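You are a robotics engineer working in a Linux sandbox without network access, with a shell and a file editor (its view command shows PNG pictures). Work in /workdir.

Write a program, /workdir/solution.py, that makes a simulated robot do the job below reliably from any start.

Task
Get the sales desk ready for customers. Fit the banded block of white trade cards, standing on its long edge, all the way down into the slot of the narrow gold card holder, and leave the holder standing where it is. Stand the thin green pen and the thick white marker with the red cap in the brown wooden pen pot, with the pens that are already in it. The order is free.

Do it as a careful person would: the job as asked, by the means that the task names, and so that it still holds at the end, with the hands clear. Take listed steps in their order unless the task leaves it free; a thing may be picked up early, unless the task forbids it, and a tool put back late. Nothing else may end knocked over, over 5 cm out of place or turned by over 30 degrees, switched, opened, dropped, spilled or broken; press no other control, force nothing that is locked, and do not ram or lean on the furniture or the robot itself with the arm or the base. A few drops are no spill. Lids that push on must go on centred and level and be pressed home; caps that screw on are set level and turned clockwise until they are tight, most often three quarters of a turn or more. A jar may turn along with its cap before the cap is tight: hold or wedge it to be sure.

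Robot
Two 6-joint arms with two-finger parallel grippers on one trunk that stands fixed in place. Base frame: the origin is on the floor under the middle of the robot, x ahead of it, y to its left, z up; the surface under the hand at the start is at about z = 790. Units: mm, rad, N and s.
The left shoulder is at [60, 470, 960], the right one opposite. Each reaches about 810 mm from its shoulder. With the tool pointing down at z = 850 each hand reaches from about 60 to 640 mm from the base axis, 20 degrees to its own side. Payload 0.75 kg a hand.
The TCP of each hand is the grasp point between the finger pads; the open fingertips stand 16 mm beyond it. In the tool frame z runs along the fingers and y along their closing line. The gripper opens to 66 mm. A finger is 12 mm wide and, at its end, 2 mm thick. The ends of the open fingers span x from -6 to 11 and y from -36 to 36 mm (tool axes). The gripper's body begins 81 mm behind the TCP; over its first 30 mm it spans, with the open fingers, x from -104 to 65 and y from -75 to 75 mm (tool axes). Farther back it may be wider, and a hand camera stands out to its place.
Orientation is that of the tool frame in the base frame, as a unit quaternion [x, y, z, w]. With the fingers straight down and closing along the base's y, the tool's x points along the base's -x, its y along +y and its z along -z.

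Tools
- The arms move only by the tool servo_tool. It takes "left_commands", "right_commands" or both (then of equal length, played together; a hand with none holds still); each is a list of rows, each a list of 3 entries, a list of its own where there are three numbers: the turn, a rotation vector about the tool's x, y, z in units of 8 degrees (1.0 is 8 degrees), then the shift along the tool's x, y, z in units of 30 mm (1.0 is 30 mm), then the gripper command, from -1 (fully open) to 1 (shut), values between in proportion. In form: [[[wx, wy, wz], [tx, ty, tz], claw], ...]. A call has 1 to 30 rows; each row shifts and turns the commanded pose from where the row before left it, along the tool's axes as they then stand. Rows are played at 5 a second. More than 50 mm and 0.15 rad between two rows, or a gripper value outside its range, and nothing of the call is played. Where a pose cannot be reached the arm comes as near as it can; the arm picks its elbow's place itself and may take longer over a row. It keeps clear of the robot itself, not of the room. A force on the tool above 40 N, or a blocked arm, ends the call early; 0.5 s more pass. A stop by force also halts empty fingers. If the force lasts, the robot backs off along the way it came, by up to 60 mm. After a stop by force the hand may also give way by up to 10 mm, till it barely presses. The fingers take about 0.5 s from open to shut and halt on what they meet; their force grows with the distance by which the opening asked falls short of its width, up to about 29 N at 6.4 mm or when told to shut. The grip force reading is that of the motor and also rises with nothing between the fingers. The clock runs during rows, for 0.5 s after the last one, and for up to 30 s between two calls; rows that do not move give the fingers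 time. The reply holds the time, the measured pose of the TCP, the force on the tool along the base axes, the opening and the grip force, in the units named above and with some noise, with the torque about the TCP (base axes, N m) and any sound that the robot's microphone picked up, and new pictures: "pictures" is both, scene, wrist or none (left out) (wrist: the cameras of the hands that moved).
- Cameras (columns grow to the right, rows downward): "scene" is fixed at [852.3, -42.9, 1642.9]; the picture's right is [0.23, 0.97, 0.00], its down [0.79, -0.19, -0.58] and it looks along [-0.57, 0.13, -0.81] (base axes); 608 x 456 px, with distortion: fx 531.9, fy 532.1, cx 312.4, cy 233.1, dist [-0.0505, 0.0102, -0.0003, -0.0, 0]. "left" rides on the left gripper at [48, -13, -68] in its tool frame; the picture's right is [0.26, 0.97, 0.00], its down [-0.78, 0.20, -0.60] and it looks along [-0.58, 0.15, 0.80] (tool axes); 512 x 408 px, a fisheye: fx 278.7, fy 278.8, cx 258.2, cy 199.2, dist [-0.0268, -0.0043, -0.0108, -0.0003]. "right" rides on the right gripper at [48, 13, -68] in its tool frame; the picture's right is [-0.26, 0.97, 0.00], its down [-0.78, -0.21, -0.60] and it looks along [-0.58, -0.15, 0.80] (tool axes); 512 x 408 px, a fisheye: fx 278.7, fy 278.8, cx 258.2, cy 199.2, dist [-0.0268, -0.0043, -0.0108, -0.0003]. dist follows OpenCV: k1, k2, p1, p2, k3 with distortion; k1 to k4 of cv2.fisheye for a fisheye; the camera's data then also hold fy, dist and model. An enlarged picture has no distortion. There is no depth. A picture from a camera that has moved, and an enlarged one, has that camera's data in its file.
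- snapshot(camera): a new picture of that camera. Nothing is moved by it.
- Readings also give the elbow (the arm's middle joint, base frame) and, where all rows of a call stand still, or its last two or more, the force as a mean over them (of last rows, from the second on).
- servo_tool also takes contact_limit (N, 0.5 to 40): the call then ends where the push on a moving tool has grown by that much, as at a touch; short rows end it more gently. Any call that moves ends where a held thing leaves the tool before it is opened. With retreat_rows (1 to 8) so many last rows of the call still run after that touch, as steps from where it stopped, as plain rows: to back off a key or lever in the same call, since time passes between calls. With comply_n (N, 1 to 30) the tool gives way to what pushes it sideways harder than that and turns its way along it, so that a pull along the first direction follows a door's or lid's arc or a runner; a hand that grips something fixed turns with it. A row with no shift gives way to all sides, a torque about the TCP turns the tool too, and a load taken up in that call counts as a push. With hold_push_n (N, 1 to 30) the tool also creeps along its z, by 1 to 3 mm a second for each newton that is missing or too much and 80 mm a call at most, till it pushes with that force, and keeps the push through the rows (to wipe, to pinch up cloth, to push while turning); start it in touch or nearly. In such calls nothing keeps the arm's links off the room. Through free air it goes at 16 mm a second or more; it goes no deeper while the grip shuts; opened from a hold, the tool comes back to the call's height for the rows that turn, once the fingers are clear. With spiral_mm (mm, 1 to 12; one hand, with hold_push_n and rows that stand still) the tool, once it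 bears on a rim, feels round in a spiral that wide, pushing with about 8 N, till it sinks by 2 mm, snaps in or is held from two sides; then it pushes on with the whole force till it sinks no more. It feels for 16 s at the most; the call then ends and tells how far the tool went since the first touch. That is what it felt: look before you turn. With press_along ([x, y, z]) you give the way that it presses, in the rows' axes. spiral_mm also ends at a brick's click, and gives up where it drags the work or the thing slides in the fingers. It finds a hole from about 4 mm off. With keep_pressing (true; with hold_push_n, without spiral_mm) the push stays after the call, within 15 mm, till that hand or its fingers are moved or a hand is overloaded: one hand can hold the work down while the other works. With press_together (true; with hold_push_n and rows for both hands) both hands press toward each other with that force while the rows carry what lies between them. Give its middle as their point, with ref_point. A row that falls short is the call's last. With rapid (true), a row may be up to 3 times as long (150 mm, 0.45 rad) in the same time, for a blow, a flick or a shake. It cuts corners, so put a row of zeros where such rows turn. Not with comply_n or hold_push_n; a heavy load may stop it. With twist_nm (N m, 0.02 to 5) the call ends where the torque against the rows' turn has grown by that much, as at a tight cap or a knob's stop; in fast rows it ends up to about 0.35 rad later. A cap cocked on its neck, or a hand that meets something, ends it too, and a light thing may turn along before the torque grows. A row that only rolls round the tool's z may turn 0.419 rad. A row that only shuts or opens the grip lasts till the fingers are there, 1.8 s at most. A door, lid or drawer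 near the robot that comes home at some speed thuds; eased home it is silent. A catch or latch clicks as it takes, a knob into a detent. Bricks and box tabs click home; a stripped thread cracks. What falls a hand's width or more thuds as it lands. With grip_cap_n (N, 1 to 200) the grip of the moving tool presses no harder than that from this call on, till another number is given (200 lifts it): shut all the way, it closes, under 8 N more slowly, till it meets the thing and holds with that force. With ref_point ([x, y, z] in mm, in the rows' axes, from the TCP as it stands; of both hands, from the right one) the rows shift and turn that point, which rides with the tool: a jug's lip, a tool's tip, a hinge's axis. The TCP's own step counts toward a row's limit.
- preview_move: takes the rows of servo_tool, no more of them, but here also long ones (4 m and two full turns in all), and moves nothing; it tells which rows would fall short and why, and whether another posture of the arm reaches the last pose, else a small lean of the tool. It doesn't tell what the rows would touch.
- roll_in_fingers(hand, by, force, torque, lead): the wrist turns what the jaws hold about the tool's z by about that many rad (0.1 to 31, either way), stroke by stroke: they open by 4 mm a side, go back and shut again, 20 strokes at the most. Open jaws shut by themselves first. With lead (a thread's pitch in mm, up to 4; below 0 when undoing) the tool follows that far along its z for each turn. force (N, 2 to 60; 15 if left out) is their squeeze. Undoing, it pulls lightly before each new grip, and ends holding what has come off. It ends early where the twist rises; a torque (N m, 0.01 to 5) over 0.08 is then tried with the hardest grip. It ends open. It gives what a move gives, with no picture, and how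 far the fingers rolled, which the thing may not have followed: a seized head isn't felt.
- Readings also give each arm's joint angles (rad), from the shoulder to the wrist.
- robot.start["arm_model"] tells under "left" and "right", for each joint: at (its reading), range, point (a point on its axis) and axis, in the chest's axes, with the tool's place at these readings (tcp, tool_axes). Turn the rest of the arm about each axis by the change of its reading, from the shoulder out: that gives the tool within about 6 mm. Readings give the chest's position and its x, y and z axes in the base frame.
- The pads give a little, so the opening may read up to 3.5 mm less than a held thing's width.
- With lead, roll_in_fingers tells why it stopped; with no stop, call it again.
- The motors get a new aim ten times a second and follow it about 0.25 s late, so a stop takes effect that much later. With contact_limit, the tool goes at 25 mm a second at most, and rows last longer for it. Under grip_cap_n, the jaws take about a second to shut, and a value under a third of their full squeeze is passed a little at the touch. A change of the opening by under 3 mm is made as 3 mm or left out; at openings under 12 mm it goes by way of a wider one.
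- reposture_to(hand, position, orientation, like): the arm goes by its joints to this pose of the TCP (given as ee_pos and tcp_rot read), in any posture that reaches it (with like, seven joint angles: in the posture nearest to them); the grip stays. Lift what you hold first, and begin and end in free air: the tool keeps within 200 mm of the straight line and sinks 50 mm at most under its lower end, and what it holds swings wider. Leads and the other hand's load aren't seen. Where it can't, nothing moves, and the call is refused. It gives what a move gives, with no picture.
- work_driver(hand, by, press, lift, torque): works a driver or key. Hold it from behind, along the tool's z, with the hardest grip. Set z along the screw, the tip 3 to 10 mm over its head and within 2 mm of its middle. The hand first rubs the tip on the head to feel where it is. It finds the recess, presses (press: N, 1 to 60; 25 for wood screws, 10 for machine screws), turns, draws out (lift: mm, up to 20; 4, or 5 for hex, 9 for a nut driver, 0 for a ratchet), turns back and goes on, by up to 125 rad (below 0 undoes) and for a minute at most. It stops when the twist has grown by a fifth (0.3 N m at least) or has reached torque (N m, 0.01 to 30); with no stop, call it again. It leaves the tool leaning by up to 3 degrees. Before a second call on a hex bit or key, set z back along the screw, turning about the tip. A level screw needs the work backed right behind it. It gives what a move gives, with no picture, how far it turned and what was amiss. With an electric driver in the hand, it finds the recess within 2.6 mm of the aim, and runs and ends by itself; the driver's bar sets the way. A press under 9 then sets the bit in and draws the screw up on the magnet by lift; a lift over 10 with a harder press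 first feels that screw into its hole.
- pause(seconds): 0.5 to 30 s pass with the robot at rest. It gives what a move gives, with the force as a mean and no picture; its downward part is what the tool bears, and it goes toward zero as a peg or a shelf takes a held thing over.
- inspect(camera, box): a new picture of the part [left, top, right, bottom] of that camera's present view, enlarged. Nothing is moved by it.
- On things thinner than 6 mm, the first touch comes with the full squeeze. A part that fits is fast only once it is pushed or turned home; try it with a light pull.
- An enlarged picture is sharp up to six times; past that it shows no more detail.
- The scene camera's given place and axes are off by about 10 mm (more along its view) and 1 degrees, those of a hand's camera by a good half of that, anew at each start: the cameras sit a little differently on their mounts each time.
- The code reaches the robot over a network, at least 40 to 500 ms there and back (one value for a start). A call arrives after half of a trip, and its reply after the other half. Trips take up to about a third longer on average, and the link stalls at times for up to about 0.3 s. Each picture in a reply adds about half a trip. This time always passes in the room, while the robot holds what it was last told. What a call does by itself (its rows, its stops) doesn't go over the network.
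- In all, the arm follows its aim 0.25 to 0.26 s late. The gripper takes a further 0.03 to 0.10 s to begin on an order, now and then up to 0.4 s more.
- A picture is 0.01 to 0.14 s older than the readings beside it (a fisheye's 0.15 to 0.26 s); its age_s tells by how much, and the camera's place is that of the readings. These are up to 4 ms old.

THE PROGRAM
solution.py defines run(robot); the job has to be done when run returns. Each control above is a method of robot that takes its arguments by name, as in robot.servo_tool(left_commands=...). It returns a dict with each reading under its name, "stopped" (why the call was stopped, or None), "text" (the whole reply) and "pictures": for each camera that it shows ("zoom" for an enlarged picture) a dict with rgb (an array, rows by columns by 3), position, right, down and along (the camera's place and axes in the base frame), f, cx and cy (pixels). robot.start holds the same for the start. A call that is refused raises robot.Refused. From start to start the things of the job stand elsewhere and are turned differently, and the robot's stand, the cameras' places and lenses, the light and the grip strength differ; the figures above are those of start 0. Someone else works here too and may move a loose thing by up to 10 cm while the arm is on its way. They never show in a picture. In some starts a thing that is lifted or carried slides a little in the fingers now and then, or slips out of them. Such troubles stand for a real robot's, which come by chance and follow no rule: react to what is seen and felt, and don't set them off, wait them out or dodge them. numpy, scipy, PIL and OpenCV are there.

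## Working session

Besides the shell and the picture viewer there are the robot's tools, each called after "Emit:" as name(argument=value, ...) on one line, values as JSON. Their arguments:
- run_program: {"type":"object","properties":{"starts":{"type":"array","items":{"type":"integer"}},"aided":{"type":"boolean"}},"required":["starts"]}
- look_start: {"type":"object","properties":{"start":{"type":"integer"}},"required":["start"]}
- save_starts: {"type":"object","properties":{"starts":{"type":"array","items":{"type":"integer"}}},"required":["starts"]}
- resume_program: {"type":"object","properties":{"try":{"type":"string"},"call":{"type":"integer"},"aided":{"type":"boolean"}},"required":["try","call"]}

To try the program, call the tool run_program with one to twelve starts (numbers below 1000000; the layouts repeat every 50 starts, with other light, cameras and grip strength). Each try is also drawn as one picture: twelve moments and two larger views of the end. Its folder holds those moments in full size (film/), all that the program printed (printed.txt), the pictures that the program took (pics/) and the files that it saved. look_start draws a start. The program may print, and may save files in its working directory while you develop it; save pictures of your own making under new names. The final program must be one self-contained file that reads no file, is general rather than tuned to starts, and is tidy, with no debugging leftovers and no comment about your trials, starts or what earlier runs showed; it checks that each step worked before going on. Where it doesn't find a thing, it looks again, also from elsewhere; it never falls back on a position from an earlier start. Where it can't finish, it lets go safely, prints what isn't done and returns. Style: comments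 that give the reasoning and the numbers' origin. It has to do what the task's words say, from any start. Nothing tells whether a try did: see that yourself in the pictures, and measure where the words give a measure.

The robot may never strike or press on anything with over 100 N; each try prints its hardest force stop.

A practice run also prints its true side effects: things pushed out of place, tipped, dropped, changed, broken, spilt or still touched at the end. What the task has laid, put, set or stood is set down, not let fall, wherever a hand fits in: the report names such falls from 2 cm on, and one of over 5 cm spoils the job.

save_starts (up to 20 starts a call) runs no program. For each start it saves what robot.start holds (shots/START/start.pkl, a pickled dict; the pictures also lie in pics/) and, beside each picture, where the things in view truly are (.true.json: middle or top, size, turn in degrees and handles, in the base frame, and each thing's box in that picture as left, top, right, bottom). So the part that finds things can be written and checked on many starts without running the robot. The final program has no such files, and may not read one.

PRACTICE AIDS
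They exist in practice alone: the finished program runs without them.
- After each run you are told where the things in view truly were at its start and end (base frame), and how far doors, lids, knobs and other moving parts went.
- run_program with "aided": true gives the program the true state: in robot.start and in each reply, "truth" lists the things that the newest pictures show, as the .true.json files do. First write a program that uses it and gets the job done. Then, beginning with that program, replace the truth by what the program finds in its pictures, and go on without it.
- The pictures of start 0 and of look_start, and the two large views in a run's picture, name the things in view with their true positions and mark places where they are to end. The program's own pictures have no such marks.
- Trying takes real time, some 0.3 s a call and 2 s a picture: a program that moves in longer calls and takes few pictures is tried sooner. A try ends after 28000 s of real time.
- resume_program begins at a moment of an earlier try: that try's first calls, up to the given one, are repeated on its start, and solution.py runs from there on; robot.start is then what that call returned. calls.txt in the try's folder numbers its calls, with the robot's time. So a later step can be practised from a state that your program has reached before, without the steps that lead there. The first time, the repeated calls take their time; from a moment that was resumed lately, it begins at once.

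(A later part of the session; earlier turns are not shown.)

```bash
cd /workdir && cat src/60_planner.py
```

```text
# ---------------------------------------------------------------------------------------------------
# Clearances, routes, grasps and places
# ---------------------------------------------------------------------------------------------------

DESK_MIDDLE = np.array([480.0, 0.0, DESK])  # of the part that both hands reach
FAR = 40.0  # clearances aren't worked out beyond this
FOREARM_BALLS = grid((60, 130, 200), [0], [0], [50])

# A box with rounded edges. With `ring`, its x is the distance from a circle of that radius: a tube.
# A loose one may be nudged aside if there is no other way.
Obstacle = namedtuple("Obstacle", "pose half rounding ring loose", defaults=(0, 0, False))
# Poses to choose from, each with a cost. Grasps are poses of the tool in the thing's frame.
Options = namedtuple("Options", "poses costs")
# The tool's pose at the touch, the height from which it comes down, and the posture up there.
Move = namedtuple("Move", "cost side tool height posture")
Plan = namedtuple("Plan", "cost pick grasp width put last")


def block_obstacle(pose, corners):
    low, high = corners.min(0), corners.max(0)
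    return Obstacle(pose @ shift(*(low + high) / 2), (high - low) / 2)


def along(point, direction):
    """The pose at a point whose x axis has that direction."""
    x, y, z = direction.T
    return shift(*point.T) @ turn("z", np.arctan2(y, x)) @ turn("y", -np.arctan2(z, np.hypot(x, y)))


def rod_obstacle(a, b, radius, loose=False):
    return Obstacle(along((a + b) / 2, b - a), np.array([np.linalg.norm(b - a) / 2, 0, 0]), radius, 0, loose)


def clearance(poses, balls, obstacles, above=lambda z: z - DESK):
    """For each pose, the least distance of the balls that it carries from the obstacles and from the desk."""
    result = np.empty(len(poses))
    for first in range(0, len(poses), 2000):
        points = apply(poses[first:first + 2000].astype(np.float32), balls[:, :3].astype(np.float32))
        gaps = np.minimum(above(points[..., 2] - balls[:, 3]), FAR)
        x, y, z = np.moveaxis(points, -1, 0).copy()
        for pose, half, rounding, ring, loose in obstacles:
            size = abs(pose[:3, :3]) @ (half + [ring, ring, 0]) + rounding + FAR + balls[:, 3:]
            near = (abs(x - pose[0, 3]) < size[:, 0]) & (abs(y - pose[1, 3]) < size[:, 1])
            near = np.nonzero(near & (z < pose[2, 3] + size[:, 2]))
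            local = apply(inverse(pose), points[near])
            if ring:
                local[:, 0], local[:, 1] = np.hypot(local[:, 0], local[:, 1]) - ring, 0
            outside = abs(local) - half
            distance = np.linalg.norm(np.maximum(outside, 0), axis=1) + np.minimum(outside.max(1), 0)
            distance -= rounding + balls[near[1], 3]
            if loose:
                distance = 1.1 + 2 * np.logaddexp(0, (distance - 1.1) / 2)  # as tight as may be, but never shut
            gaps[near] = np.minimum(gaps[near], distance)
        result[first:first + 2000] = gaps.min(1)
    return result


def tightness(gaps):
    """The cost of a clearance. Things are placed to about 2 mm, so 9 mm are plenty and 1 mm is the least."""
    return np.where(gaps > 1, ramp(gaps, 9, 0) ** 2 * (15 + 2.5 / np.maximum(gaps - 1, 0.01)), np.inf)


def carried(pose, balls):
    return np.c_[apply(pose, balls[:, :3]), balls[:, 3]]


def find_route(arm, goal, balls, obstacles):
    """The shortest of some joint paths to a posture that is clear: straight, or raised and drawn in."""
    start, chain = arm.posture(), arm.chain
    # Leaning the shoulder back lifts the hand; bending the elbow with it draws the hand in.
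    lifts = [np.array([0, -back, bend * back, 0, 0, 0])
             for back, bend in itertools.product((0.1, 0.2, 0.35, 0.55, 0.8), (0, 0.5, 1))]
    routes = [[start, goal]] + [[start, (start + goal) / 2 + lift, goal] for lift in lifts]
    routes += [[start, start + a, goal + b, goal] for a, b in itertools.product([np.zeros(6), *lifts], repeat=2)]
    weights = np.array([1, 1, 0.7, 0.3, 0.3, 0.2])
    best, best_excess = None, -np.inf
    for route in sorted(routes, key=lambda r: np.linalg.norm(np.diff(r, axis=0) * weights, axis=1).sum()):
        if (np.array(route[1:]) < chain.low + 0.02).any() or (np.array(route[1:]) > chain.high - 0.02).any():
            continue
        tools = chain.tool(np.vstack([np.linspace(a, b, 4 + int(abs(b - a).max() / 0.03))
                                      for a, b in zip(route, route[1:])]))
        gaps = clearance(tools, balls, obstacles)
        gone = np.r_[0, np.cumsum(np.linalg.norm(np.diff(tools[:, :3, 3], axis=0), axis=1))]
        # At speed the hand is up to 20 mm off its path. Near its ends the path is as tight as they are.
        needed = np.minimum(25, np.minimum(gaps[0] + 0.15 * gone, gaps[-1] + 0.15 * (gone[-1] - gone)) - 2)
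        excess = (gaps - needed).min()
        if excess > best_excess:
            best, best_excess = route, excess
        if excess >= 0:
            break
    if best_excess < -10:
        raise Setback(f"no clear way for the {arm.side} arm")
    return best[1:]


def rate(chain, tools, height, balls, obstacles, backing=False):
    """Cost of coming straight down by `height` to each tool pose, and the posture at the top."""
    (_, low), (postures, high) = chain.solve(tools), chain.solve(shift(z=height) @ tools)
    both = np.maximum(low, high)
    costs, postures = both.min(1), postures[np.arange(len(tools)), both.argmin(1)]
    checks = [(shift(z=z), np.eye(4)) for z in np.linspace(0, height, 2 + int(height / 40))]
    checks += [(np.eye(4), shift(z=-z)) for z in (20, 45) if backing]
    # The elbow is up, so the forearm lies no lower than the line from the wrist to the shoulder.
    wrists = apply(tools, [0, 0, -chain.hand])
    worst = tightness(clearance(along(wrists, chain.shoulder - wrists), FOREARM_BALLS, obstacles))
    for before, after in checks:
        open_ = np.isfinite(costs + worst)
        # The fingertips are meant to reach the desk: there they count as clear, 2 mm lower as stuck.
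        gaps = clearance(before @ tools[open_] @ after, balls, obstacles, lambda z: 9 + 4 * (z - DESK))
        worst[open_] = np.maximum(worst[open_], tightness(gaps))
    return costs + worst, postures


def pinch(point, tilt, flip, depth):
    """The tool pose, closing along y, whose fingertips reach `depth` past a point; tilt 0 is from above.

    The middle of the fingertips lies 3 mm along the tool's x.
    """
    return shift(*point) @ turn("y", tilt) @ turn("z", flip) @ turn("x", np.pi) @ shift(-3, 0, depth - 16)


class Kind:
    """How one sort of thing lies, is gripped and is put in its place."""

    name = home = None
    rests = ()  # its poses on a level surface, those that are closest to its goal first
    height = entry = None  # from how high it is lowered into its place, and where it is about to enter
    balls = None

    def grasps(self, rest):
        """Options for a thing that lies in `rest`, and the width that they grip."""
        raise NotImplementedError

    def places(self, home, obstacles):
        """Options for the pose in which it is let go in the thing at `home`."""
        raise NotImplementedError

    def settled(self, pose):
        """Where it comes to rest from this pose, both in the frame of the thing that it goes into."""
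        raise NotImplementedError

    def is_seated(self, pose):
        """Is this pose, in the frame of the thing that it goes into, all the way in?"""
        raise NotImplementedError

    def nearest_rest(self, pose):
        return max(self.rests, key=lambda rest: rest[2, :3] @ pose[2, :3])

    def laid(self, pose, height):
        """The pose in which it ends up on a level surface at that height."""
        rest = self.nearest_rest(pose)
        plane = pose @ inverse(rest)
        return shift(z=height) @ planar(*pose[:2, 3], np.arctan2(plane[1, 0], plane[0, 0])) @ rest


class Cards(Kind):
    name, home = "cards", "holder"
    # On its long edge with the band low and the print upright; on either end; upside down; on either face.
    rests = [shift(z=height) @ turn(axis, angle * DEG) for height, axis, angle in (
        (27, "x", 0), (45, "y", 90), (45, "y", -90), (27, "x", 180), (10, "x", 90), (10, "x", -90))]
    height, entry = HOLDER_TOP + 12, HOLDER_TOP + 4
    balls = np.c_[np.vstack([grid((-45, 45), (-10, 10), np.linspace(-27, 27, 10)),
                             grid(np.linspace(-30, 30, 5), (-10, 10), (-27, 0, 27))]), np.zeros(70)]

    def grasps(self, rest):
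        """A toppled block is stood on an end and then on its edge, each time by a hand tilted half way.

        A hand that is tilted less can only shift it to where there is more room for that.
        """
        up, level = rest[2, :3].round(), inverse(rest) @ shift(*rest[:3, 3])
        tilts = around(60, 10) if up[2] else np.array([-55, -45, -35, -15, 0, 15, 35, 45, 55])
        poses, costs = [], []
        for tilt, flip in itertools.product(tilts * DEG, (0, np.pi)):
            # Grips (x, z, cost). A tilted hand grips toward the end on its own side, so that its body clears the block.
            if up[1]:
                grips = [(x, 2, abs(abs(x) - 24) / 8) for x in around(36, 12) if x * tilt >= 0]
            elif up[0]:
                grips = [(17 * np.sign(tilt), 32 * np.cos(tilt), 0)]
            else:
                # The fingers reach 15 mm down the faces, which keeps them 12 mm above the holder's low walls,
                # or only 10 mm where they have to stay above its plate.
                grips = [(35 * np.sin(tilt), z, extra + 3.2 * tilt ** 2) for z, extra in ((17, 0), (22, 3))]
            poses += [level @ pinch((x, 0, z), tilt, flip, 5) for x, z, _ in grips]
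            costs += [cost for _, _, cost in grips]
        return Options(np.array(poses), np.array(costs)), 54.0 if up[1] else 20.0

    def places(self, home, obstacles):
        # A lean keeps the fingers off the plate, or adds to an arm's reach. Let go, the block rights itself
        # from up to 20 degrees, its tipping angle, and from any lean that the tall plate allows.
        lean, drop, flip = grid(np.arange(-15, 25, 3) * DEG, (0, 7, 13, 18), (0, np.pi)).T
        lean, way = abs(lean), np.copysign(1, lean)
        height = HOLDER_FLOOR + drop + 27 * np.cos(lean) + 10 * np.sin(lean)
        # From the block's middle, across the slot: to the bottom edge behind, and to the face at the wall's top.
        edge = 10 * np.cos(lean) + 27 * np.sin(lean)
        face = 10 / np.cos(lean) + (np.where(way > 0, HOLDER_TOP, HOLDER_RIM) - height).clip(0) * np.tan(lean)
        # The edge could catch on its wall, while the face would only brush the other one.
        free = 2 * HOLDER_SLOT - edge - face
        margin = np.maximum(free / 2, np.minimum(free + 1, 4.5))
        poses = shift(0, way * (margin + edge - HOLDER_SLOT), height) @ turn("x", -way * lean) @ turn("z", flip)
        costs = tightness(margin) + lean / (4 * DEG) + 0.5 * drop
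        return Options(home @ poses[np.isfinite(costs)], costs[np.isfinite(costs)])

    def settled(self, pose):
        return self.laid(pose, HOLDER_FLOOR)

    def outcomes(self, pose):
        """Where it may be after it was let go in this pose: anywhere in the slot, or with an end on the rim."""
        x, y, yaw, lifted = grid((-4, 0, 4), around(7, 3.5), (-0.08, 0, 0.08), (0, -1, 1)).T
        rise = (HOLDER_RIM - HOLDER_FLOOR) * lifted
        same_way_up = np.diag([*np.sign(np.diag(pose))])
        return shift(x, y, HOLDER_FLOOR + 27 + abs(rise) / 2) @ turn("z", yaw) @ turn("y", rise / 90) @ same_way_up

    def is_seated(self, pose):
        # Caught on the rim, it would stand 27 mm higher at one end or at both.
        ends = apply(pose, [[-45, 0, 0], [45, 0, 0]])
        return (abs(ends - [0, 0, HOLDER_FLOOR + 27]) < [62, 15, 13]).all() and abs(pose[2, 2]) > 0.9


class Pen(Kind):
    """A round thing with its length along x. `ends` are (x, cost) of the grips that let it hang down."""

    home = "pot"
    height, entry = 162.0, POT_RIM + 5  # the former lifts the foot 15 mm over the tops of the pens in the pot

    def __init__(self, name, radius, ends):
        self.name, self.radius, self.ends, self.rests = name, radius, ends, [shift(z=radius)]
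        self.length = 2 * SHAPES[name].high[0]
        spots = np.linspace(-1, 1, 17) * (self.length / 2 - radius)
        self.balls = np.c_[spots, np.zeros((17, 2)), np.full(17, radius)]

    def grasps(self, rest):
        poses, costs = [], []
        for (x, cost), tilt, flip in itertools.product([*self.ends, (0, 0)], around(45, 15) * DEG, (0, np.pi)):
            # The lower corner of the 10 mm wide fingertips stops half a millimetre over the desk.
            depth = (self.radius - 0.5 - 5 * abs(np.sin(tilt))) / np.cos(tilt)
            poses.append(pinch((x, 0, 0), tilt, flip, depth))
            costs.append(cost + 1.5 * (tilt / (45 * DEG)) ** 2 + 3 * ramp(depth, 4, 1))
        return Options(np.array(poses), np.array(costs)), 2 * self.radius

    def places(self, home, obstacles):
        # The foot comes down 21 mm from the middle: 10 mm or more inside the rim, outside the other pens' feet.
        # Leaning out to within 4 mm of the rim, the thing stays on its side of the pot once it is let go.
        lean = np.arctan2(POT_INSIDE - self.radius - 4 - 21, POT_RIM - POT_FLOOR)
        drop, end, azimuth = grid((4, 13), (-1, 1), circle(5)).T
        poses = (home @ turn("z", azimuth) @ shift(21, 0, POT_FLOOR + drop) @ turn("y", lean)
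                 @ shift(z=self.length / 2) @ turn("y", end * np.pi / 2))
        costs = 0.3 * drop
        for z in np.linspace(0, self.height, 7):
            costs += tightness(clearance(shift(z=z) @ poses, self.balls, obstacles, lambda z: z)) * (0.05 if z else 1)
        # The best of every four neighbours is kept. There the hand may face any way.
        keep = np.arange(0, len(costs), 4) + costs.reshape(-1, 4).argmin(1)
        rolls = turn("x", circle(10))
        return Options((poses[keep, None] @ rolls).reshape(-1, 4, 4), np.repeat(costs[keep], len(rolls)))

    def settled(self, pose):
        return shift(z=POT_FLOOR + self.length / 2 - pose[2, 3]) @ pose

    def is_seated(self, pose):
        return np.hypot(*pose[:2, 3]) < POT_OUTSIDE and pose[2, 3] < POT_FLOOR + self.length / 2 + 18


KINDS = (Cards(), Pen("marker", 8.7, ((-57, 0), (55, 0.5))), Pen("pen", 5.0, ((-51, 0), (47, 3))))
PICK_HEIGHT = 45.0
PICK_ROOM, RELEASE_ROOM = 20.0, 7.0  # by how much the fingers open wider than the thing
ANY_TILT = (0, 8, -8, 16, -16, 30, -30, 50, -50)
RELAY_COST = 7.0  # a stop on the desk counts as much as passing something at 3 mm
DEAD_END_COST = 60.0  # for a stop from which one more move doesn't get the thing home: the last choice


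class Planner:
    """Finds the cheapest way to bring one thing home, with stops on the desk to change the grasp."""

    def __init__(self, kind, chains, obstacles, home, free_spots, snags):
        self.kind, self.chains, self.obstacles, self.free_spots, self.snags = kind, chains, obstacles, free_spots, snags
        self.known_stations = {}
        poses, costs = kind.places(home, obstacles)
        self.places = Options(poses, costs - np.nan_to_num(costs.min()))

    def best(self, side, options, grasp, height, balls, backing=False):
        """The best move of a hand with this grasp to one of the thing's poses in `options`."""
        tools = options.poses @ grasp
        usable = (tools[:, 2, 2] < -0.3) & np.isfinite(options.costs)  # the fingers have to point downward
        if not usable.any():
            return Move(np.inf, side, None, height, None)
        costs, postures = rate(self.chains[side], tools[usable], height, balls, self.obstacles, backing)
        costs = costs + options.costs[usable]
        for snag in self.snags:
            # Within 20 mm or 13 degrees of a pose that has failed, the same is likely to happen again.
            costs += 6 * (np.linalg.norm((tools[usable] - snag) * [60, 60, 60, 1], axis=(1, 2)) < 20)
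        return Move(costs.min(), side, tools[usable][costs.argmin()], height, postures[costs.argmin()])

    def homing(self, side, grasp, width):
        return self.best(side, self.places, grasp, self.kind.height, hand_balls(width + RELEASE_ROOM / 2), True)

    def stations(self, rest):
        """Poses on the bare desk, each with the cost of bringing the thing home from there."""
        spots, costs = self.free_spots
        yaws = circle(15)
        poses = (shift(*spots.T, DESK)[:, None] @ turn("z", yaws) @ rest).reshape(-1, 4, 4)
        room = clearance(poses, self.kind.balls, self.obstacles, lambda z: z)
        costs = np.repeat(costs, len(yaws)) + 3 * ramp(room, FAR, 20) + RELAY_COST
        poses, costs = poses[room > 20], costs[room > 20]
        grasps, width = self.kind.grasps(rest)
        onward = DEAD_END_COST + 0.03 * np.linalg.norm(poses[:, :3, 3] - DESK_MIDDLE, axis=1)
        for side in SIDES:
            homing = grasps.costs + [self.homing(side, grasp, width).cost for grasp in grasps.poses]
            for g in np.argsort(homing)[:min(8, np.isfinite(homing).sum())]:
                picking, _ = rate(self.chains[side], poses @ grasps.poses[g], PICK_HEIGHT,
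                                  hand_balls(width + PICK_ROOM), self.obstacles)
                onward = np.minimum(onward, picking + homing[g])
        # The best ones may all be out of the first hand's reach, so a sample of the others stays too.
        order = np.argsort(costs + onward)
        keep = np.r_[order[:400], order[400::5]]
        return Options(poses[keep], (costs + onward)[keep])

    def stop(self, side, grasp, width, tilts=(0,)):
        """The best move to a station, in the first way of resting that this grasp allows.

        A thing that has turned in the fingers may have to come down tilted, with one end first.
        """
        index = int(np.argmax([(rest @ grasp)[2, 2] < -0.5 for rest in self.kind.rests]))
        if index not in self.known_stations:
            self.known_stations[index] = self.stations(self.kind.rests[index])
        poses, costs = self.known_stations[index]
        for tilt in tilts:
            tipped = twist([*grasp[:3, 1] * tilt * DEG, 0, 0, 0])
            lift = -apply(self.kind.rests[index] @ tipped, SHAPES[self.kind.name].corners)[:, 2].min()
            options = Options(shift(z=lift * bool(tilt)) @ poses @ tipped, costs + abs(tilt))
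            move = self.best(side, options, grasp, PICK_HEIGHT, hand_balls(width + PICK_ROOM))
            if np.isfinite(move.cost):
                break
        return move

    def onward(self, side, grasp, width, tilts):
        """The best move of a hand that holds the thing so, and whether that brings it home."""
        homing = self.homing(side, grasp, width)
        stop = self.stop(side, grasp, width, tilts) if tilts and homing.cost > RELAY_COST else homing
        return (stop, False) if stop.cost < homing.cost else (homing, True)

    def pick(self, pose):
        """The best pick of the thing at `pose`, with the move that is to follow."""
        rest = self.kind.nearest_rest(pose)
        grasps, width = self.kind.grasps(rest)
        # A hand that leans sideways reaches farther. The thing turns to match the fingers as they shut.
        leans, opening = around(20, 5) * DEG, min(width + PICK_ROOM, OPEN)
        balls, picks = hand_balls(width, opening), []  # nothing else may get between the fingers as they shut
        for side, (grasp, cost) in itertools.product(SIDES, zip(*grasps)):
            axis = np.cross(grasp[:3, 1], rest[2, :3])
            poses = np.array([pose @ twist([*axis * lean, 0, 0, 0]) for lean in leans])
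            # Its lower finger has to stay above the desk, while the tips must still pass the thing's middle.
            tips = apply(poses @ grasp, grid((-2, 8), (-opening / 2, opening / 2), [16]))[..., 2] - DESK
            lifts = (0.5 - tips.min(1)).clip(0)
            shallow = (lifts > 1) * (tips.mean(1) + lifts > rest[2, 3] - 1.5)
            costs = np.where(shallow, np.inf, cost + abs(leans) / (2.5 * DEG) + lifts)
            move = self.best(side, Options(shift(z=lifts) @ poses, costs), grasp, PICK_HEIGHT, balls)
            if np.isfinite(move.cost):
                picks.append((move, grasp))
        best = Plan(np.inf, None, None, None, None, None)
        for relay in (False, True):
            for move, grasp in sorted(picks, key=lambda each: each[0].cost):
                # A way with a stop has two more moves, which seldom cost less than 9 with the last one.
                if move.cost + relay * (RELAY_COST + 9) < best.cost:
                    put, last = self.onward(move.side, grasp, width, (0,) * relay)
                    if move.cost + put.cost < best.cost:
                        best = Plan(move.cost + put.cost, move, grasp, width, put, last)
        if not np.isfinite(best.cost):
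            raise Setback(f"no hand can bring the {self.kind.name} to the {self.kind.home}")
        return best
```

```bash
cd /workdir && cat src/70_scout.py
```

```text
# ---------------------------------------------------------------------------------------------------
# Finding and measuring the things
# ---------------------------------------------------------------------------------------------------

# The plane in front of the robot, as far as the hands can work, in steps of half the thinnest thing's width.
AREA_XS, AREA_YS = np.arange(200, 760, 5), np.arange(-560, 480, 5)
AREA = grid(AREA_XS, AREA_YS)
# Directions round the pot, and points on a pen that leans on the rim there: it stands 12 mm from the
# middle, leans out by 11 degrees and ends 35 mm over the rim.
POT_AZIMUTHS = circle(3)
POT_PEN_HEIGHTS = np.array([11, 124, 131, 138, 145, 150])
POT_PENS = apply(turn("z", POT_AZIMUTHS), np.c_[12 + 0.194 * (POT_PEN_HEIGHTS - POT_FLOOR), [0] * 6, POT_PEN_HEIGHTS])

# The best match of a thing's template near its expected place: the move (x, y, yaw) that leads there,
# the share of the thing that the camera can see, how well that share matches (1 = perfectly), and how
# well the worst of its paints does.
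Glimpse = namedtuple("Glimpse", "view move exposed quality weakest")


class Thing:
    """Its frame is None while it is lost. `rest` is its pose on the plane in which it is free to move."""

    def __init__(self, name, rests=(np.eye(4),)):
        self.name, self.shape, self.rests = name, SHAPES[name], rests
        self.frame, self.rest = None, rests[0]

    def hand(self):
        return self.frame and self.frame.side


class Scout:
    def __init__(self, rig):
        self.rig, self.survey = rig, rig.survey
        self.things = {name: Thing(name) for name in ("holder", "pot")}
        self.things.update({kind.name: Thing(kind.name, kind.rests) for kind in KINDS})
        self.wide_views = list(rig.first_views.values())
        # For each direction round the pot: 0 where no pen leans, else how much another look there is worth.
        self.pot_doubts = np.ones(len(POT_AZIMUTHS))
        self.monitor = None

    def pose(self, name):
        return self.rig.pose(self.things[name].frame)

    def desk_in(self, view):
        return inverse(self.rig.pose(self.rig.cameras[view.source], view.stances)) @ shift(z=DESK)

    def expect(self, thing, pose, rest, degrees, millimetres, side=None, loose=1):
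        """Start afresh from a guess that is this good within the plane of `rest`, and tight across it."""
        axes = abs(rest[:3, :3].T)
        sigmas = spread(axes @ [0.3 * loose, 0.3 * loose, degrees], axes @ [millimetres, millimetres, 0.4 * loose])
        thing.frame, thing.rest = self.survey.frame(pose, sigmas, side), rest
        if thing.name == "pot":
            self.pot_doubts[:] = 1

    def moved(self, thing, move):
        return self.survey.local(thing.frame) @ inverse(thing.rest) @ planar(*move) @ thing.rest

    def cover(self, source, thing, stances):
        """A test for points in a camera's frame: does an arm or another thing hide them?"""
        camera = self.rig.pose(self.rig.cameras[source], stances)
        solids = [(other.shape, self.rig.pose(other.frame, stances))
                  for other in self.things.values() if other.frame and other is not thing]
        for side, arm in self.rig.arms.items():
            joints, play = stances[side]
            _, upper, _, fore, _, _, tool = arm.chain.frames(joints + self.survey.error(side, joints, play))
            solids += [(LIMB, upper), (LIMB, fore), (hand_solid(round(arm.gap())), tool)]
        if self.monitor is not None:
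            solids.append((MONITOR, self.monitor))
        solids = [(solid, inverse(pose) @ camera) for solid, pose in solids]
        return lambda points: np.any([solid.cast(pose[:3, 3], apply(pose, points))[0] < 0.997
                                      for solid, pose in solids], axis=0)

    def in_sight(self, source, thing, stances, points):
        """Which of some points, in a camera's frame, are in its view and not hidden by anything else."""
        whole = self.rig.first_views[source]
        return whole.shows(whole.pixels(points)) & (points[:, 2] > 20) & ~self.cover(source, thing, stances)(points)

    def exposed(self, source, thing, stances):
        """The share of a thing that a camera can see, and the template of that share."""
        pose, _ = self.survey.relate(self.rig.cameras[source], thing.frame, stances)
        points, layers, weights = thing.shape.template(inverse(pose)[:3, 3])
        weights = weights * self.in_sight(source, thing, stances, apply(pose, points))
        share = weights[layers < len(PAINTS)].sum()
        return share, (points, layers, weights / max(share, 0.01))

    def glimpse(self, thing, source, reach=None, least=0.3):
        """Search a close-up for a thing, around where it is expected. None if too little of it would show."""
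        self.rig.rest()
        shape, stances = thing.shape, self.rig.stances()
        exposed, template = self.exposed(source, thing, stances)
        if exposed < least:
            return None
        pose, sigmas = self.survey.expect(self.rig.cameras[source], thing.frame, stances)
        swing = 10 * DEG if reach else min(3 * abs(thing.rest[2, :3]) @ sigmas[:3] + 4 * DEG, 35 * DEG)
        reach = reach or min(3 * sigmas[3:].max() + 7, 70)
        margin = 0.7 * reach + (45 if thing.name == "pot" else 5)  # the pens in the pot are wanted too
        view = self.rig.zoom(source, apply(pose, grid(*zip(shape.low - margin, shape.high + margin))))
        yaws = [0.0] if thing.name == "pot" else around(swing, 4 * DEG)
        plane, spots = pose @ inverse(thing.rest), grid(around(reach, 3), around(reach, 3))
        quality, *move = view.search(shape, plane, thing.rest, spots, yaws, 3, 2, template)[0]
        points, layers, weights = template
        ratings = view.rate(apply(plane @ planar(*move) @ thing.rest, points), layers)
        shares, sums = (np.bincount(layers, values)[:len(PAINTS)] for values in (weights, weights * ratings))
        return Glimpse(view, move, exposed, quality, (sums[shares > 0.05] / shares[shares > 0.05]).min())

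    def measure(self, thing, source, reach=None, strict=False):
        """Look at a thing where it is expected. True: measured. False: it isn't there. None: can't tell.

        A mere candidate is judged strictly: most of it has to show, with each of its paints.
        """
        glimpse = self.glimpse(thing, source, reach, 0.5 if strict else 0.3)
        if glimpse is None:
            return None
        view, camera = glimpse.view, self.rig.cameras[source]
        pose, sigmas = self.survey.expect(camera, thing.frame, view.stances)
        promising = glimpse.quality > 0.55 and glimpse.weakest > 0.3 if strict else glimpse.quality > 0.3
        fit = self.outline(thing, glimpse, pose, sigmas) if promising else None
        if fit is None or fit.share < (0.55 if strict else 0.45) or fit.count < 25:
            return False if glimpse.exposed > 0.5 and glimpse.quality < 0.3 else None
        sighting = self.survey.sighting(camera, thing.frame, view.stances, fit)
        x, y, yaw = glimpse.move
        far = np.hypot(x, y) > 3 * sigmas[3:].max() + 3 or abs(yaw) > 3 * abs(thing.rest[2, :3]) @ sigmas[:3] + 4 * DEG
        if far and self.survey.surprise(sighting) > 40:
            self.expect(thing, self.moved(thing, glimpse.move), thing.rest, 6, 15, thing.hand())
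            sighting = sighting._replace(thing=thing.frame)
        self.survey.add(sighting)
        if thing.name == "pot":
            self.note_gaps(view)
        return True

    def outline(self, thing, glimpse, expected, sigmas):
        """The best of several edge fits, from where the template matched and from where it was expected."""
        found = expected @ inverse(thing.rest) @ planar(*glimpse.move) @ thing.rest
        doubt = np.minimum(1.5 * sigmas, spread(3, 15)) + spread(0.4, 1.5)
        hidden = self.cover(glimpse.view.source, thing, glimpse.view.stances)
        fits = [glimpse.view.fit(thing.shape, start, doubt, hidden, window)
                for start, window in ((found, 5), (found, 2.5), (found, 1.2), (expected, 2.5))]
        return max((fit for fit in fits if fit), key=lambda fit: fit.share * fit.count ** 0.3, default=None)

    def hunt(self, thing, view, rests):
        """Search a whole picture for a thing on the desk, and take a closer look at the best candidates."""
        plane, desk_top = self.desk_in(view), self.desk_top()
        yaws = [0.0] if thing.name == "pot" else circle(10)
        candidates = []
        for rest in rests:
            spots = view.likely(thing.shape, plane, rest, desk_top)
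            if len(spots):
                candidates += [(*found, rest) for found in view.search(thing.shape, plane, rest, spots, yaws, 5, 5)]
        for score, x, y, yaw, rest in sorted(candidates, key=lambda each: -each[0])[:4]:
            if score > 0.2:
                self.expect(thing, shift(z=DESK) @ planar(x, y, yaw) @ rest, rest, 10, 60)
                if self.measure(thing, view.source, reach=12, strict=True):
                    return True
        thing.frame = None
        return False

    def search(self, thing, sources):
        """Hunt for a thing with these cameras: as it last stood and, failing that, toppled."""
        first = [thing.rest if any(thing.rest is rest for rest in thing.rests) else thing.rests[0]]
        others = [rest for rest in thing.rests if rest is not first[0]]
        snapshot = cache(self.rig.snapshot)
        return any(self.hunt(thing, snapshot(source), rests) for rests in (first, others) for source in sources)

    def vote(self, thing, home, poses):
        """How well the cameras together bear out each of some poses of a thing, given in the frame of its home.

        Rays 2.5 mm apart that would hit its main colour vote for or against. The result is the net area in cm2.
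        """
        self.rig.rest()
        stances, key, votes = self.rig.stances(), thing.shape.key, np.zeros(len(poses))
        for source in CAMERAS:
            seen = self.survey.relate(self.rig.cameras[source], home.frame, stances)[0] @ poses
            middle = seen[:, :3, 3].mean(0)
            rays = apply(along(middle, middle), grid([0], around(65, 2.5), around(65, 2.5)))
            view, hidden = self.rig.zoom(source, rays), self.cover(source, thing, stances)
            signs = np.where(view.rate(rays, key) > 0.4, 1, -1) * view.shows(view.pixels(rays))
            for index, back in enumerate(inverse(seen)):
                depths, paints, _ = thing.shape.cast(back[:3, 3], apply(back, rays))
                hits = paints == key
                votes[index] += signs[hits] @ ~hidden(rays[hits] * depths[hits, None]) * 0.25 ** 2
        return votes

    def measure_fingers(self, side):
        """The open fingers tell where on the hand its camera sits, in the picture that sets them off best."""
        camera, frame = self.rig.cameras[side], self.survey.frame(np.eye(4), spread(0.01, 0.01), side)
        spots, fits = grid(around(20, 1.6), around(20, 1.6)), []
        for view in (view for view in self.wide_views if view.source == side):
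            pose, sigmas = self.survey.expect(camera, frame, view.stances)
            for plane in shift(z=around(21, 7)) @ pose:
                scores = view.match(FINGERS, plane, np.eye(4), spots, 0)
                fits.append((view, view.fit(FINGERS, plane @ shift(*spots[scores.argmax()]), sigmas, None, 2.5)))
        # A right fit has over 90 % of its samples on edges; one that follows a seam of the desk has under 70 %.
        fits = [(view, fit) for view, fit in fits if fit and fit.share > 0.8]
        if fits:
            view, fit = max(fits, key=lambda each: each[1].share * each[1].count ** 0.1)
            self.survey.add(self.survey.sighting(camera, frame, view.stances, fit))

    def find_monitor(self):
        """The monitor is where all wide pictures together show the most of a dark panel on a foot."""
        spots = grid(np.arange(500, 950, 10), np.arange(-550, 200, 15))
        tiles, scores = np.floor(spots / [60, 150]), np.zeros(len(spots))
        for view, tile in itertools.product(self.wide_views, np.unique(tiles, axis=0)):
            group = (tiles == tile).all(1)
            scores[group] += view.match(MONITOR, self.desk_in(view), np.eye(4), spots[group], 0)
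        self.monitor = shift(*spots[scores.argmax()], DESK)

    def against_desk(self, source, stances):
        """For each direction round the pot: would a camera see a pen that leans there against the desk?"""
        pot = self.things["pot"]
        pose, _ = self.survey.relate(self.rig.cameras[source], pot.frame, stances)
        eye, tops = inverse(pose)[:3, 3], POT_PENS[:, 3]
        clear = (unit(eye - tops)[:, 2] > 0.35) & (pot.shape.cast(eye, tops)[1] == MISS)
        return clear & self.in_sight(source, pot, stances, apply(pose, tops))

    def note_gaps(self, view):
        """No pen leans where something pale shows through. A shiny clip is pale too, but under 4 mm wide."""
        pose, _ = self.survey.relate(self.rig.cameras[view.source], self.things["pot"].frame, view.stances)
        seen = apply(pose, POT_PENS[:, 1:5])
        pixels = view.pixels(seen)
        pale = view.colours[PAINT["desk"]] + view.colours[PAINT["white"]] > 40
        room = sample(cv2.distanceTransform(pale.astype(np.uint8), cv2.DIST_L2, 5), pixels)
        free = (room * np.linalg.norm(seen, axis=2) / view.lens["f"] > 2) & view.shows(pixels)
        self.pot_doubts *= (free.sum(1) < 2) * np.where(self.against_desk(view.source, view.stances), 0.25, 1)

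    def pot_pens(self):
        """Rods, in the pot's frame, wherever a pen may lean.

        A pen's half width and the 2 mm above put its middle over 9 degrees from a gap. Seen edge-on,
        it blurs into a stretch of up to 70 degrees, but is then near the middle of that.
        """
        turns = POT_AZIMUTHS[self.pot_doubts == 0] - POT_AZIMUTHS[:, None]
        ahead, behind = ((way * turns % (2 * np.pi)).min(1, initial=2 * np.pi) / DEG for way in (1, -1))
        half = (ahead + behind) / 2
        leeway = np.clip(half - 10, 2, np.where(half < 35, 7, np.inf))
        return POT_PENS[(half > 4) & (abs(ahead - behind) / 2 < leeway)][:, [0, -1]]

    def bare_desk(self):
        """A map of the area that is 1 where wide pictures show the bare desk. Specks of its colour don't count."""
        bare = np.zeros(len(AREA), bool)
        for view in self.wide_views:
            pixels = view.pixels(apply(self.desk_in(view), np.c_[AREA, np.zeros(len(AREA))]))
            bare |= (view.paint(PAINT["desk"], pixels[None])[0] > 0.5) & view.shows(pixels)
        bare = bare.reshape(len(AREA_XS), -1).astype(np.uint8)
        bare = cv2.morphologyEx(bare, cv2.MORPH_OPEN, np.ones((7, 7), np.uint8))
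        return cv2.morphologyEx(bare, cv2.MORPH_CLOSE, np.ones((9, 9), np.uint8))  # across seams and glints

    def desk_top(self):
        """The spots within the outline of the desk: pale drawers and the floor beside it can mimic the cards."""
        _, patches, statistics, _ = cv2.connectedComponentsWithStats(self.bare_desk())
        sizes = statistics[:, cv2.CC_STAT_AREA] * (np.arange(len(statistics)) > 0)
        hull = ConvexHull(AREA[(sizes >= 0.15 * sizes.max())[patches.ravel()]])
        return AREA[(AREA @ hull.equations[:, :2].T + hull.equations[:, 2] < 1).all(1)]

    def free_spots(self):
        """Places with bare desk all round them, each with a cost that keeps away from the desk's edges."""
        bare = np.pad(binary_fill_holes(self.bare_desk()), 1).astype(np.uint8)  # the holes are things and glints
        inland = 5 * cv2.distanceTransform(bare, cv2.DIST_L2, 5)[1:-1, 1:-1].ravel()
        keep = (inland >= 80) & (AREA % 30 == 0).all(1) & (abs(AREA[:, 1]) < 220)
        return AREA[keep], 3 * ramp(inland[keep], 130, 80)

    def obstacles(self, without=None):
        """The robot's stand, the monitor and the things on the desk. The goods behind the pot are fenced off."""
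        obstacles = [block_obstacle(np.eye(4), box((-300, 190), (-700, 700), (0, 900)))]
        if self.monitor is not None:
            obstacles += [block_obstacle(self.monitor, corners) for corners, _ in MONITOR.parts]
        for name, thing in self.things.items():
            if not thing.frame or thing.hand() or name == without:
                continue
            pose = self.pose(name)
            if name == "holder":
                obstacles += [block_obstacle(pose, corners) for corners in HOLDER_PARTS[:5]]
            elif name == "pot":
                half = np.array([POT_OUTSIDE - POT_INSIDE, 0, POT_RIM]) / 2
                obstacles.append(Obstacle(pose @ shift(z=half[2]), half, 0, POT_INSIDE + half[0]))
                obstacles += [rod_obstacle(*apply(pose, ends), 5.5, True) for ends in self.pot_pens()]
                obstacles.append(block_obstacle(shift(*pose[:3, 3]), box((50, 400), (70, 600), (0, 400))))
            elif name == "cards":
                obstacles.append(block_obstacle(pose, thing.shape.corners))
            else:
                # One that stands in the pot has leant over a little since it was let go.
                (length, radius, _), standing = thing.shape.high, abs(pose[2, 0]) > 0.7
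                ends = apply(pose, [[radius - length, 0, 0], [length - radius, 0, 0]])
                obstacles.append(rod_obstacle(*ends, radius + 5 * standing, standing))
        return obstacles
```

```bash
cd /workdir && cat src/80_job.py
```

```text
# ---------------------------------------------------------------------------------------------------
# The job
# ---------------------------------------------------------------------------------------------------

# Where an idle hand waits and watches: on its own side, over everything on the desk, short of the monitor.
WAITING = {"left": (290, 360, 1040), "right": (290, -360, 1040)}


class Job:
    def __init__(self, robot):
        self.rig = Rig(robot)
        self.scout, self.survey, self.arms = Scout(self.rig), self.rig.survey, self.rig.arms
        self.things = self.scout.things
        self.random = np.random.default_rng(0)
        self.misses = Counter()  # how often each thing has been searched for in vain
        self.widths = {}  # across which each thing was last gripped
        self.seats = {}  # the pose of each thing that has been put home, in the frame of its home
        self.verified = set()  # those of them that a camera has shown there

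    # Getting about

    def load(self, side):
        return next((kind for kind in KINDS if self.things[kind.name].hand() == side), None)

    def obstacles(self, side, careful):
        """All that a hand has to keep off: the other arm too and, if careful, the height of any lost thing."""
        other = self.arms[OTHER[side]]
        _, _, elbow, _, wrist, _, tool = other.chain.frames(other.posture())
        obstacles = self.scout.obstacles() + [rod_obstacle(*apply(tool, [[-15, 0, -70], [-15, 0, -130]]), 100),
                                              rod_obstacle(wrist[:3, 3], elbow[:3, 3], 60)]
        heights = [160 if name == "pot" else 60 for name, thing in self.things.items() if not thing.frame]
        if careful and heights:
            obstacles.append(block_obstacle(shift(z=DESK), box((0, 900), (-900, 900), (0, max(heights)))))
        return obstacles

    def go(self, side, posture, careful=True):
        arm, load = self.arms[side], self.load(side)
        balls = hand_balls(arm.gap())
        if load:
            balls = np.vstack([balls, carried(self.survey.local(self.things[load.name].frame), load.balls)])
        if abs(arm.posture() - posture).max() > 3 * DEG:
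            arm.travel(find_route(arm, posture, balls, self.obstacles(side, careful)))

    def mount(self, side):
        return self.survey.local(self.rig.cameras[side])

    def wait(self, side, target=DESK_MIDDLE):
        """Take a hand to its waiting place, with `target` in the part of its view that the fingers leave."""
        arm = self.arms[side]
        yaw, pitch = grid(around(120, 5) * DEG, np.arange(0, 70, 5) * DEG).T
        tools = shift(*WAITING[side]) @ turn("z", yaw) @ turn("y", np.pi - pitch)
        postures, costs = arm.chain.solve(tools)
        sights = unit(apply(inverse(tools @ self.mount(side)), target))
        costs = 0.05 * costs[:, 0] + np.linalg.norm(sights - unit(np.array([0, -0.25, 1])), axis=1)
        if abs(arm.posture() - postures[costs.argmin(), 0]).max() > 8 * DEG:
            self.go(side, postures[costs.argmin(), 0])
        if arm.claw > -1 and not self.load(side):
            arm.grip(OPEN)

    def viewpoints(self, side, target, nearest, farthest):
        """Random clear postures from which a hand's camera has a point in the free part of its view."""
        count, uniform = 1500, self.random.uniform
        tools = (turn("z", uniform(-np.pi, np.pi, count)) @ turn("y", np.pi + uniform(-0.7, 1.0, count))
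                 @ turn("x", uniform(-0.5, 0.5, count)))
        sights = unit(np.c_[uniform(-0.2, 0.2, count), uniform(-0.45, -0.05, count), np.ones(count)])
        sights = apply(self.mount(side), sights * uniform(nearest, farthest, (count, 1)))
        tools[:, :3, 3] = target - np.einsum("nij,nj->ni", tools[:, :3, :3], sights)
        postures, costs = self.arms[side].chain.solve(tools)
        keep = (costs[:, 0] < 2) & (abs(postures[:, 0, 3]) < 1.3) & (tools[:, 2, 3] > DESK + 105)
        gaps = clearance(tools[keep], hand_balls(OPEN) + [0, 0, 0, 15], self.obstacles(side, True))
        return postures[keep, 0][gaps > 35][:80]

    # Surveying

    def study(self, thing, sides, farthest, worth):
        """Measure a thing from the posture of these hands that is worth the most, if any is worth anything."""
        self.find(thing)
        target = apply(self.scout.pose(thing.name), thing.shape.middle)
        best, best_worth = None, 0
        for side in sides:
            arm = self.arms[side]
            for posture in self.viewpoints(side, target, 150 + thing.shape.radius / 2, farthest):
                stances = {**self.rig.stances(), side: Stance(posture - arm.error(), arm.play)}
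                value = worth(side, stances) * self.scout.exposed(side, thing, stances)[0] ** 3
                value /= 4 + np.linalg.norm(posture - arm.posture())
                if value > best_worth:
                    best, best_worth = (side, posture), value
        if best is None:
            return None
        side, posture = best
        self.wait(OTHER[side])
        self.go(side, posture)
        result = self.scout.measure(thing, side)
        if result is False and not self.scout.measure(thing, "scene"):
            thing.frame = None
        return bool(result)

    def calibrate(self, side):
        """Learn an arm's errors from four views of the holder, those that the survey is least sure about."""
        holder, seen = self.things["holder"], 0

        def doubt(side, stances):
            return np.linalg.norm(self.survey.expect(self.rig.cameras[side], holder.frame, stances)[1][3:])

        self.wait(OTHER[side])
        for _ in range(7):
            if seen < 4 and self.study(holder, [side], 330, doubt):
                seen += 1
                if self.things["cards"].frame:
                    self.scout.measure(self.things["cards"], side)

    def study_pot(self):
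        """Look into the pot from all sides that promise to show 12 degrees or more of a gap between its pens."""
        def gain(side, stances):
            return max(self.scout.pot_doubts @ self.scout.against_desk(side, stances) - 4, 0)

        for _ in range(4):
            if self.study(self.things["pot"], SIDES, 520, gain) is None:
                break

    def find(self, thing):
        """Search for a lost thing: with the fixed camera, from the waiting places, then from close by."""
        if thing.frame:
            return
        for side in SIDES:
            self.wait(side)
        if self.scout.search(thing, CAMERAS):
            return
        # After two tours of the desk in vain, a third won't show anything new.
        for y, x in itertools.product((250, 60, -130, -330), (400, 570)) if self.misses[thing.name] < 2 else ():
            side = "left" if y > 0 else "right"
            side = OTHER[side] if self.load(side) else side
            self.wait(OTHER[side])
            postures = self.viewpoints(side, np.array([x, y, DESK]), 280, 380)
            if len(postures):
                self.go(side, postures[abs(postures - self.arms[side].posture()).sum(1).argmin()])
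                if self.scout.search(thing, [side]):
                    return
        self.misses[thing.name] += 1
        raise Setback(f"can't find the {thing.name}")

    def confirm(self, thing, sources):
        """Measure a thing with these cameras. If it has been moved, they search for it."""
        results = [self.scout.measure(thing, source) for source in sources]
        return any(results) or False in results and self.scout.search(thing, sources)

    def prepare(self):
        """Find the things, and learn the errors of each arm by looking at the holder from many sides."""
        for thing in self.things.values():
            self.scout.hunt(thing, self.rig.first_views["scene"], thing.rests[:1])
        for side in SIDES:
            self.wait(side)
        self.scout.wide_views += [self.rig.snapshot(side) for side in SIDES]
        for side in SIDES:
            self.scout.measure_fingers(side)
        self.scout.find_monitor()
        for name in ("pot", "holder"):
            self.find(self.things[name])
        for side in SIDES:
            self.calibrate(side)
            self.scout.find_monitor()

    # Picking and putting

    def planner(self, kind):
        self.find(self.things[kind.home])
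        return Planner(kind, self.survey.chains, self.scout.obstacles(kind.name), self.scout.pose(kind.home),
                       self.scout.free_spots(), self.rig.snags)

    def pick(self, kind):
        thing = self.things[kind.name]
        # Someone may have moved a thing since it was last seen.
        for other in self.things.values():
            if other.frame and other.name not in self.seats:
                self.confirm(other, ["scene"])
        for name in ("holder", "pot"):
            self.find(self.things[name])
        if kind.home == "pot":
            self.study_pot()
        for _ in range(4):
            self.find(thing)
            if kind.is_seated(self.at_home(kind)):
                self.seats[kind.name] = self.at_home(kind)
                raise Setback(f"the search for the {kind.name} has ended in the {kind.home}")
            before = self.scout.pose(kind.name)
            plan = self.planner(kind).pick(before)
            side, arm = plan.pick.side, self.arms[plan.pick.side]
            self.wait(OTHER[side], self.scout.pose(kind.home)[:3, 3] if plan.last else plan.put.tool[:3, 3])
            self.go(side, plan.pick.posture, careful=False)
            if not (self.confirm(thing, [side]) or thing.frame and self.confirm(thing, ["scene", OTHER[side]])):
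                thing.frame = None
                continue
            distance, angle = apart(before, self.scout.pose(kind.name))
            if distance < 10 and angle < 6 * DEG:
                break
        else:
            raise Setback(f"can't catch up with the {kind.name}")
        tool = self.scout.pose(kind.name) @ inverse(before) @ plan.pick.tool
        arm.grip(plan.width + PICK_ROOM)
        arm.settle(shift(z=PICK_HEIGHT - 8) @ tool, 4)
        arm.lower(tool)
        if arm.miss(tool) > 3.5 or arm.above(tool) < -3.5:
            arm.slide(shift(z=15) @ tool)
            arm.lower(tool)
        arm.relax()
        arm.grip(0)
        # The fingers centre the thing and square it to themselves; only its place between them is as it lay.
        offset = untwist(inverse(arm.pose()) @ self.scout.pose(kind.name) @ plan.grasp)
        self.widths[kind.name] = plan.width
        self.take(thing, side, twist(offset * [0, 1, 0, 1, 0, 1]) @ inverse(plan.grasp))
        self.check_grip(thing)
        arm.slide(shift(z=PICK_HEIGHT) @ arm.pose())
        return plan

    def take(self, thing, side, pose):
        """From now on the thing rides on a hand, free to slide and turn between the fingertips."""
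        self.scout.expect(thing, pose, turn("x", np.pi / 2) @ shift(-3, 0, -10) @ pose, 4, 3, side, loose=2)

    def is_gripped(self, thing):
        # The pads give, so the opening may read up to 3.5 mm less than the width.
        return -4.5 < self.arms[thing.hand()].gap() - self.widths[thing.name] < 3

    def check_grip(self, thing):
        if not self.is_gripped(thing):
            raise Setback(f"the fingers have lost the {thing.name}")

    def measure_held(self, thing):
        """The grasp as it is now: the thing may have slid since it was last seen."""
        self.check_grip(thing)
        side = thing.hand()
        self.take(thing, side, self.survey.local(thing.frame))
        if not any([self.scout.measure(thing, source) for source in (side, "scene", OTHER[side])]):
            raise Setback(f"can't see the {thing.name} in the fingers")
        return inverse(self.survey.local(thing.frame))

    def put(self, kind, plan=None):
        """Bring the thing in the hand home, or to a stop on the way."""
        thing, home = self.things[kind.name], self.things[kind.home]
        side, width = thing.hand(), self.widths[kind.name]
        arm, grasp = self.arms[side], inverse(self.survey.local(thing.frame))
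        move, last = (plan.put, plan.last) if plan else (None, None)
        for _ in range(4):
            if move is None:
                move, last = self.planner(kind).onward(side, grasp, width, ANY_TILT)
                if not np.isfinite(move.cost):
                    raise Setback(f"there is no place for the {kind.name}")
            base = self.scout.pose(kind.home) if last else np.eye(4)
            place = inverse(base) @ move.tool @ inverse(grasp)
            self.go(side, move.posture, careful=False)
            self.check_grip(thing)
            if last and not self.confirm(home, ["scene", OTHER[side]]):
                home.frame = None
                raise Setback(f"can't see the {kind.home}")
            grasp = self.measure_held(thing)
            base = self.scout.pose(kind.home) if last else base
            distance, angle = apart(move.tool, base @ place @ grasp)
            if distance < 12 and angle < 5 * DEG:
                break
            move = None
        else:
            raise Setback(f"can't hold the {kind.name} steady")
        arm.settle(shift(z=move.height) @ base @ place @ grasp, 3)
        if last:
            # Just outside the opening, look once more.
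            arm.lower(shift(z=kind.entry) @ base @ place @ grasp)
            grasp = self.measure_held(thing)
            base = self.scout.pose(kind.home)
            arm.settle(shift(z=kind.entry) @ base @ place @ grasp, 1.5)
        try:
            arm.lower(base @ place @ grasp)
        except Setback:
            # Held up with less than 2 cm to go, say by the foot of another pen, it may as well be let go.
            if not (last and kind.is_seated(self.at_home(kind))):
                raise
            arm.slide(shift(z=1) @ arm.pose())
        self.check_grip(thing)
        self.let_go(kind, last)

    def let_go(self, kind, at_home):
        thing = self.things[kind.name]
        arm, pose = self.arms[thing.hand()], self.scout.pose(kind.name)
        arm.relax()
        arm.grip(self.widths[kind.name] + (RELEASE_ROOM if at_home else PICK_ROOM))
        if at_home:
            self.seats[kind.name] = inverse(self.scout.pose(kind.home)) @ pose
            self.expect_at_home(kind)
        else:
            self.scout.expect(thing, kind.laid(pose, DESK), kind.nearest_rest(pose), 5, 4)
        arm.slide(arm.pose() @ shift(z=-45))
        arm.slide(shift(z=30) @ arm.pose(), 10)

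    # Checking

    def expect_at_home(self, kind, pose=None):
        pose = self.scout.pose(kind.home) @ (kind.settled(self.seats[kind.name]) if pose is None else pose)
        self.scout.expect(self.things[kind.name], pose, shift(*-pose[:3, 3]) @ pose, 3, 4, loose=10)

    def at_home(self, kind):
        """A thing's pose in the frame of its home."""
        return inverse(self.scout.pose(kind.home)) @ self.scout.pose(kind.name)

    def spot_at_home(self, kind):
        """Does a camera show the thing in its home, or caught on the rim? Too little shows for an edge fit."""
        thing = self.things[kind.name]
        if kind.home == "pot":
            self.expect_at_home(kind)
            glimpses = (self.scout.glimpse(thing, source, 21, 0.08) for source in CAMERAS)
            return any(glimpse and glimpse.quality > 0.4 for glimpse in glimpses)
        poses = kind.outcomes(self.seats[kind.name])
        votes = self.scout.vote(thing, self.things[kind.home], poses)
        self.expect_at_home(kind, poses[votes.argmax()])
        return votes.max() > 18  # the block's top alone has that many cm2

    def check_home(self, kind):
        """Look whether a thing that was put home is there. If not, it is marked as still to be done."""
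        if kind.name not in self.seats:
            return
        thing, home = self.things[kind.name], self.things[kind.home]
        self.verified.discard(kind.name)
        self.find(home)
        for side in SIDES:
            self.wait(side, apply(self.scout.pose(kind.home), home.shape.middle))
        if kind.home == "pot":
            self.scout.pot_doubts[:] = 1  # the pens in it may have shifted
        if not self.confirm(home, CAMERAS):
            home.frame = None
            self.find(home)
        if not (self.spot_at_home(kind) or self.scout.search(thing, CAMERAS)):
            self.expect_at_home(kind)  # it isn't anywhere else, so it will be hidden in there
        elif kind.is_seated(self.at_home(kind)):
            self.verified.add(kind.name)
        else:
            del self.seats[kind.name]

    def note_loss(self, kind):
        """A thing has left the fingers. Right over its home it may well have dropped in: that is checked next."""
        pose, self.things[kind.name].frame = self.scout.pose(kind.name), None
        if self.things[kind.home].frame:
            pose = kind.settled(inverse(self.scout.pose(kind.home)) @ pose)
            if kind.is_seated(pose):
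                self.seats[kind.name] = pose
                self.expect_at_home(kind)

    def recover(self):
        """After a setback: forget what has left the fingers, and lift the hands out of any tight place."""
        self.rig.call("pause", seconds=1.0)
        for side, arm in self.arms.items():
            load = self.load(side)
            if load and not self.is_gripped(self.things[load.name]):
                self.note_loss(load)
                load = None
            if not load and arm.claw > 0.9:
                arm.grip(max(arm.gap(), 15) + RELEASE_ROOM)
            lowest = self.scout.pose(load.name)[2, 3] - SHAPES[load.name].radius if load else arm.pose()[2, 3]
            pot = self.things["pot"].frame
            in_pot = pot and np.linalg.norm((self.scout.pose("pot") - arm.pose())[:2, 3]) < 70
            if lowest < DESK + (160 if in_pot else 50):
                arm.slide(shift(z=DESK + (165 if in_pot else 60) - lowest) @ arm.pose())

    def attempt(self, step, *arguments):
        """Run a step. A setback is reported and recovered from, as far as that works."""
        try:
            step(*arguments)
            return True
        except Setback as setback:
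            print(f"Setback: {setback}.")
        for _ in range(2):
            try:
                self.recover()
                break
            except Setback as setback:
                print(f"Setback while backing off: {setback}.")
        return False

    def advance(self, kind):
        """One move of a thing, toward its home or into it."""
        self.put(kind, None if self.things[kind.name].hand() else self.pick(kind))

    def set_aside(self, kind):
        """Put down what can't be brought home: on a free part of the desk, or else right where it is."""
        thing = self.things[kind.name]
        side, grasp = thing.hand(), inverse(self.survey.local(thing.frame))
        move = self.planner(kind).stop(side, grasp, self.widths[kind.name], ANY_TILT)
        if np.isfinite(move.cost):
            self.go(side, move.posture, careful=False)
        arm = self.arms[side]
        lowest = apply(self.scout.pose(kind.name), thing.shape.corners)[:, 2].min()
        with suppress(Setback):  # if it is held up, it rests on something
            arm.lower(shift(z=DESK + 2 - lowest) @ arm.pose())
        self.let_go(kind, False)

    def work(self):
        any(self.attempt(self.prepare) for _ in range(3))
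        # A second round redoes what has failed or what later work has undone.
        for _ in range(2):
            for kind in KINDS:
                for _ in range(8):
                    if kind.name not in self.seats:
                        self.attempt(self.advance, kind)
                        self.attempt(self.check_home, kind)
                if self.things[kind.name].hand():
                    self.attempt(self.set_aside, kind)
            for kind in KINDS[:-1]:
                self.attempt(self.check_home, kind)
            if len(self.seats) == len(KINDS):
                break
        for side in SIDES:
            self.attempt(self.wait, side)
        for kind in KINDS:
            state = "NOT" if kind.name not in self.seats else "seen" if kind.name in self.verified else "let go, unseen,"
            print(f"The {kind.name}: {state} in the {kind.home}.")


def run(robot):
    Job(robot).work()
```

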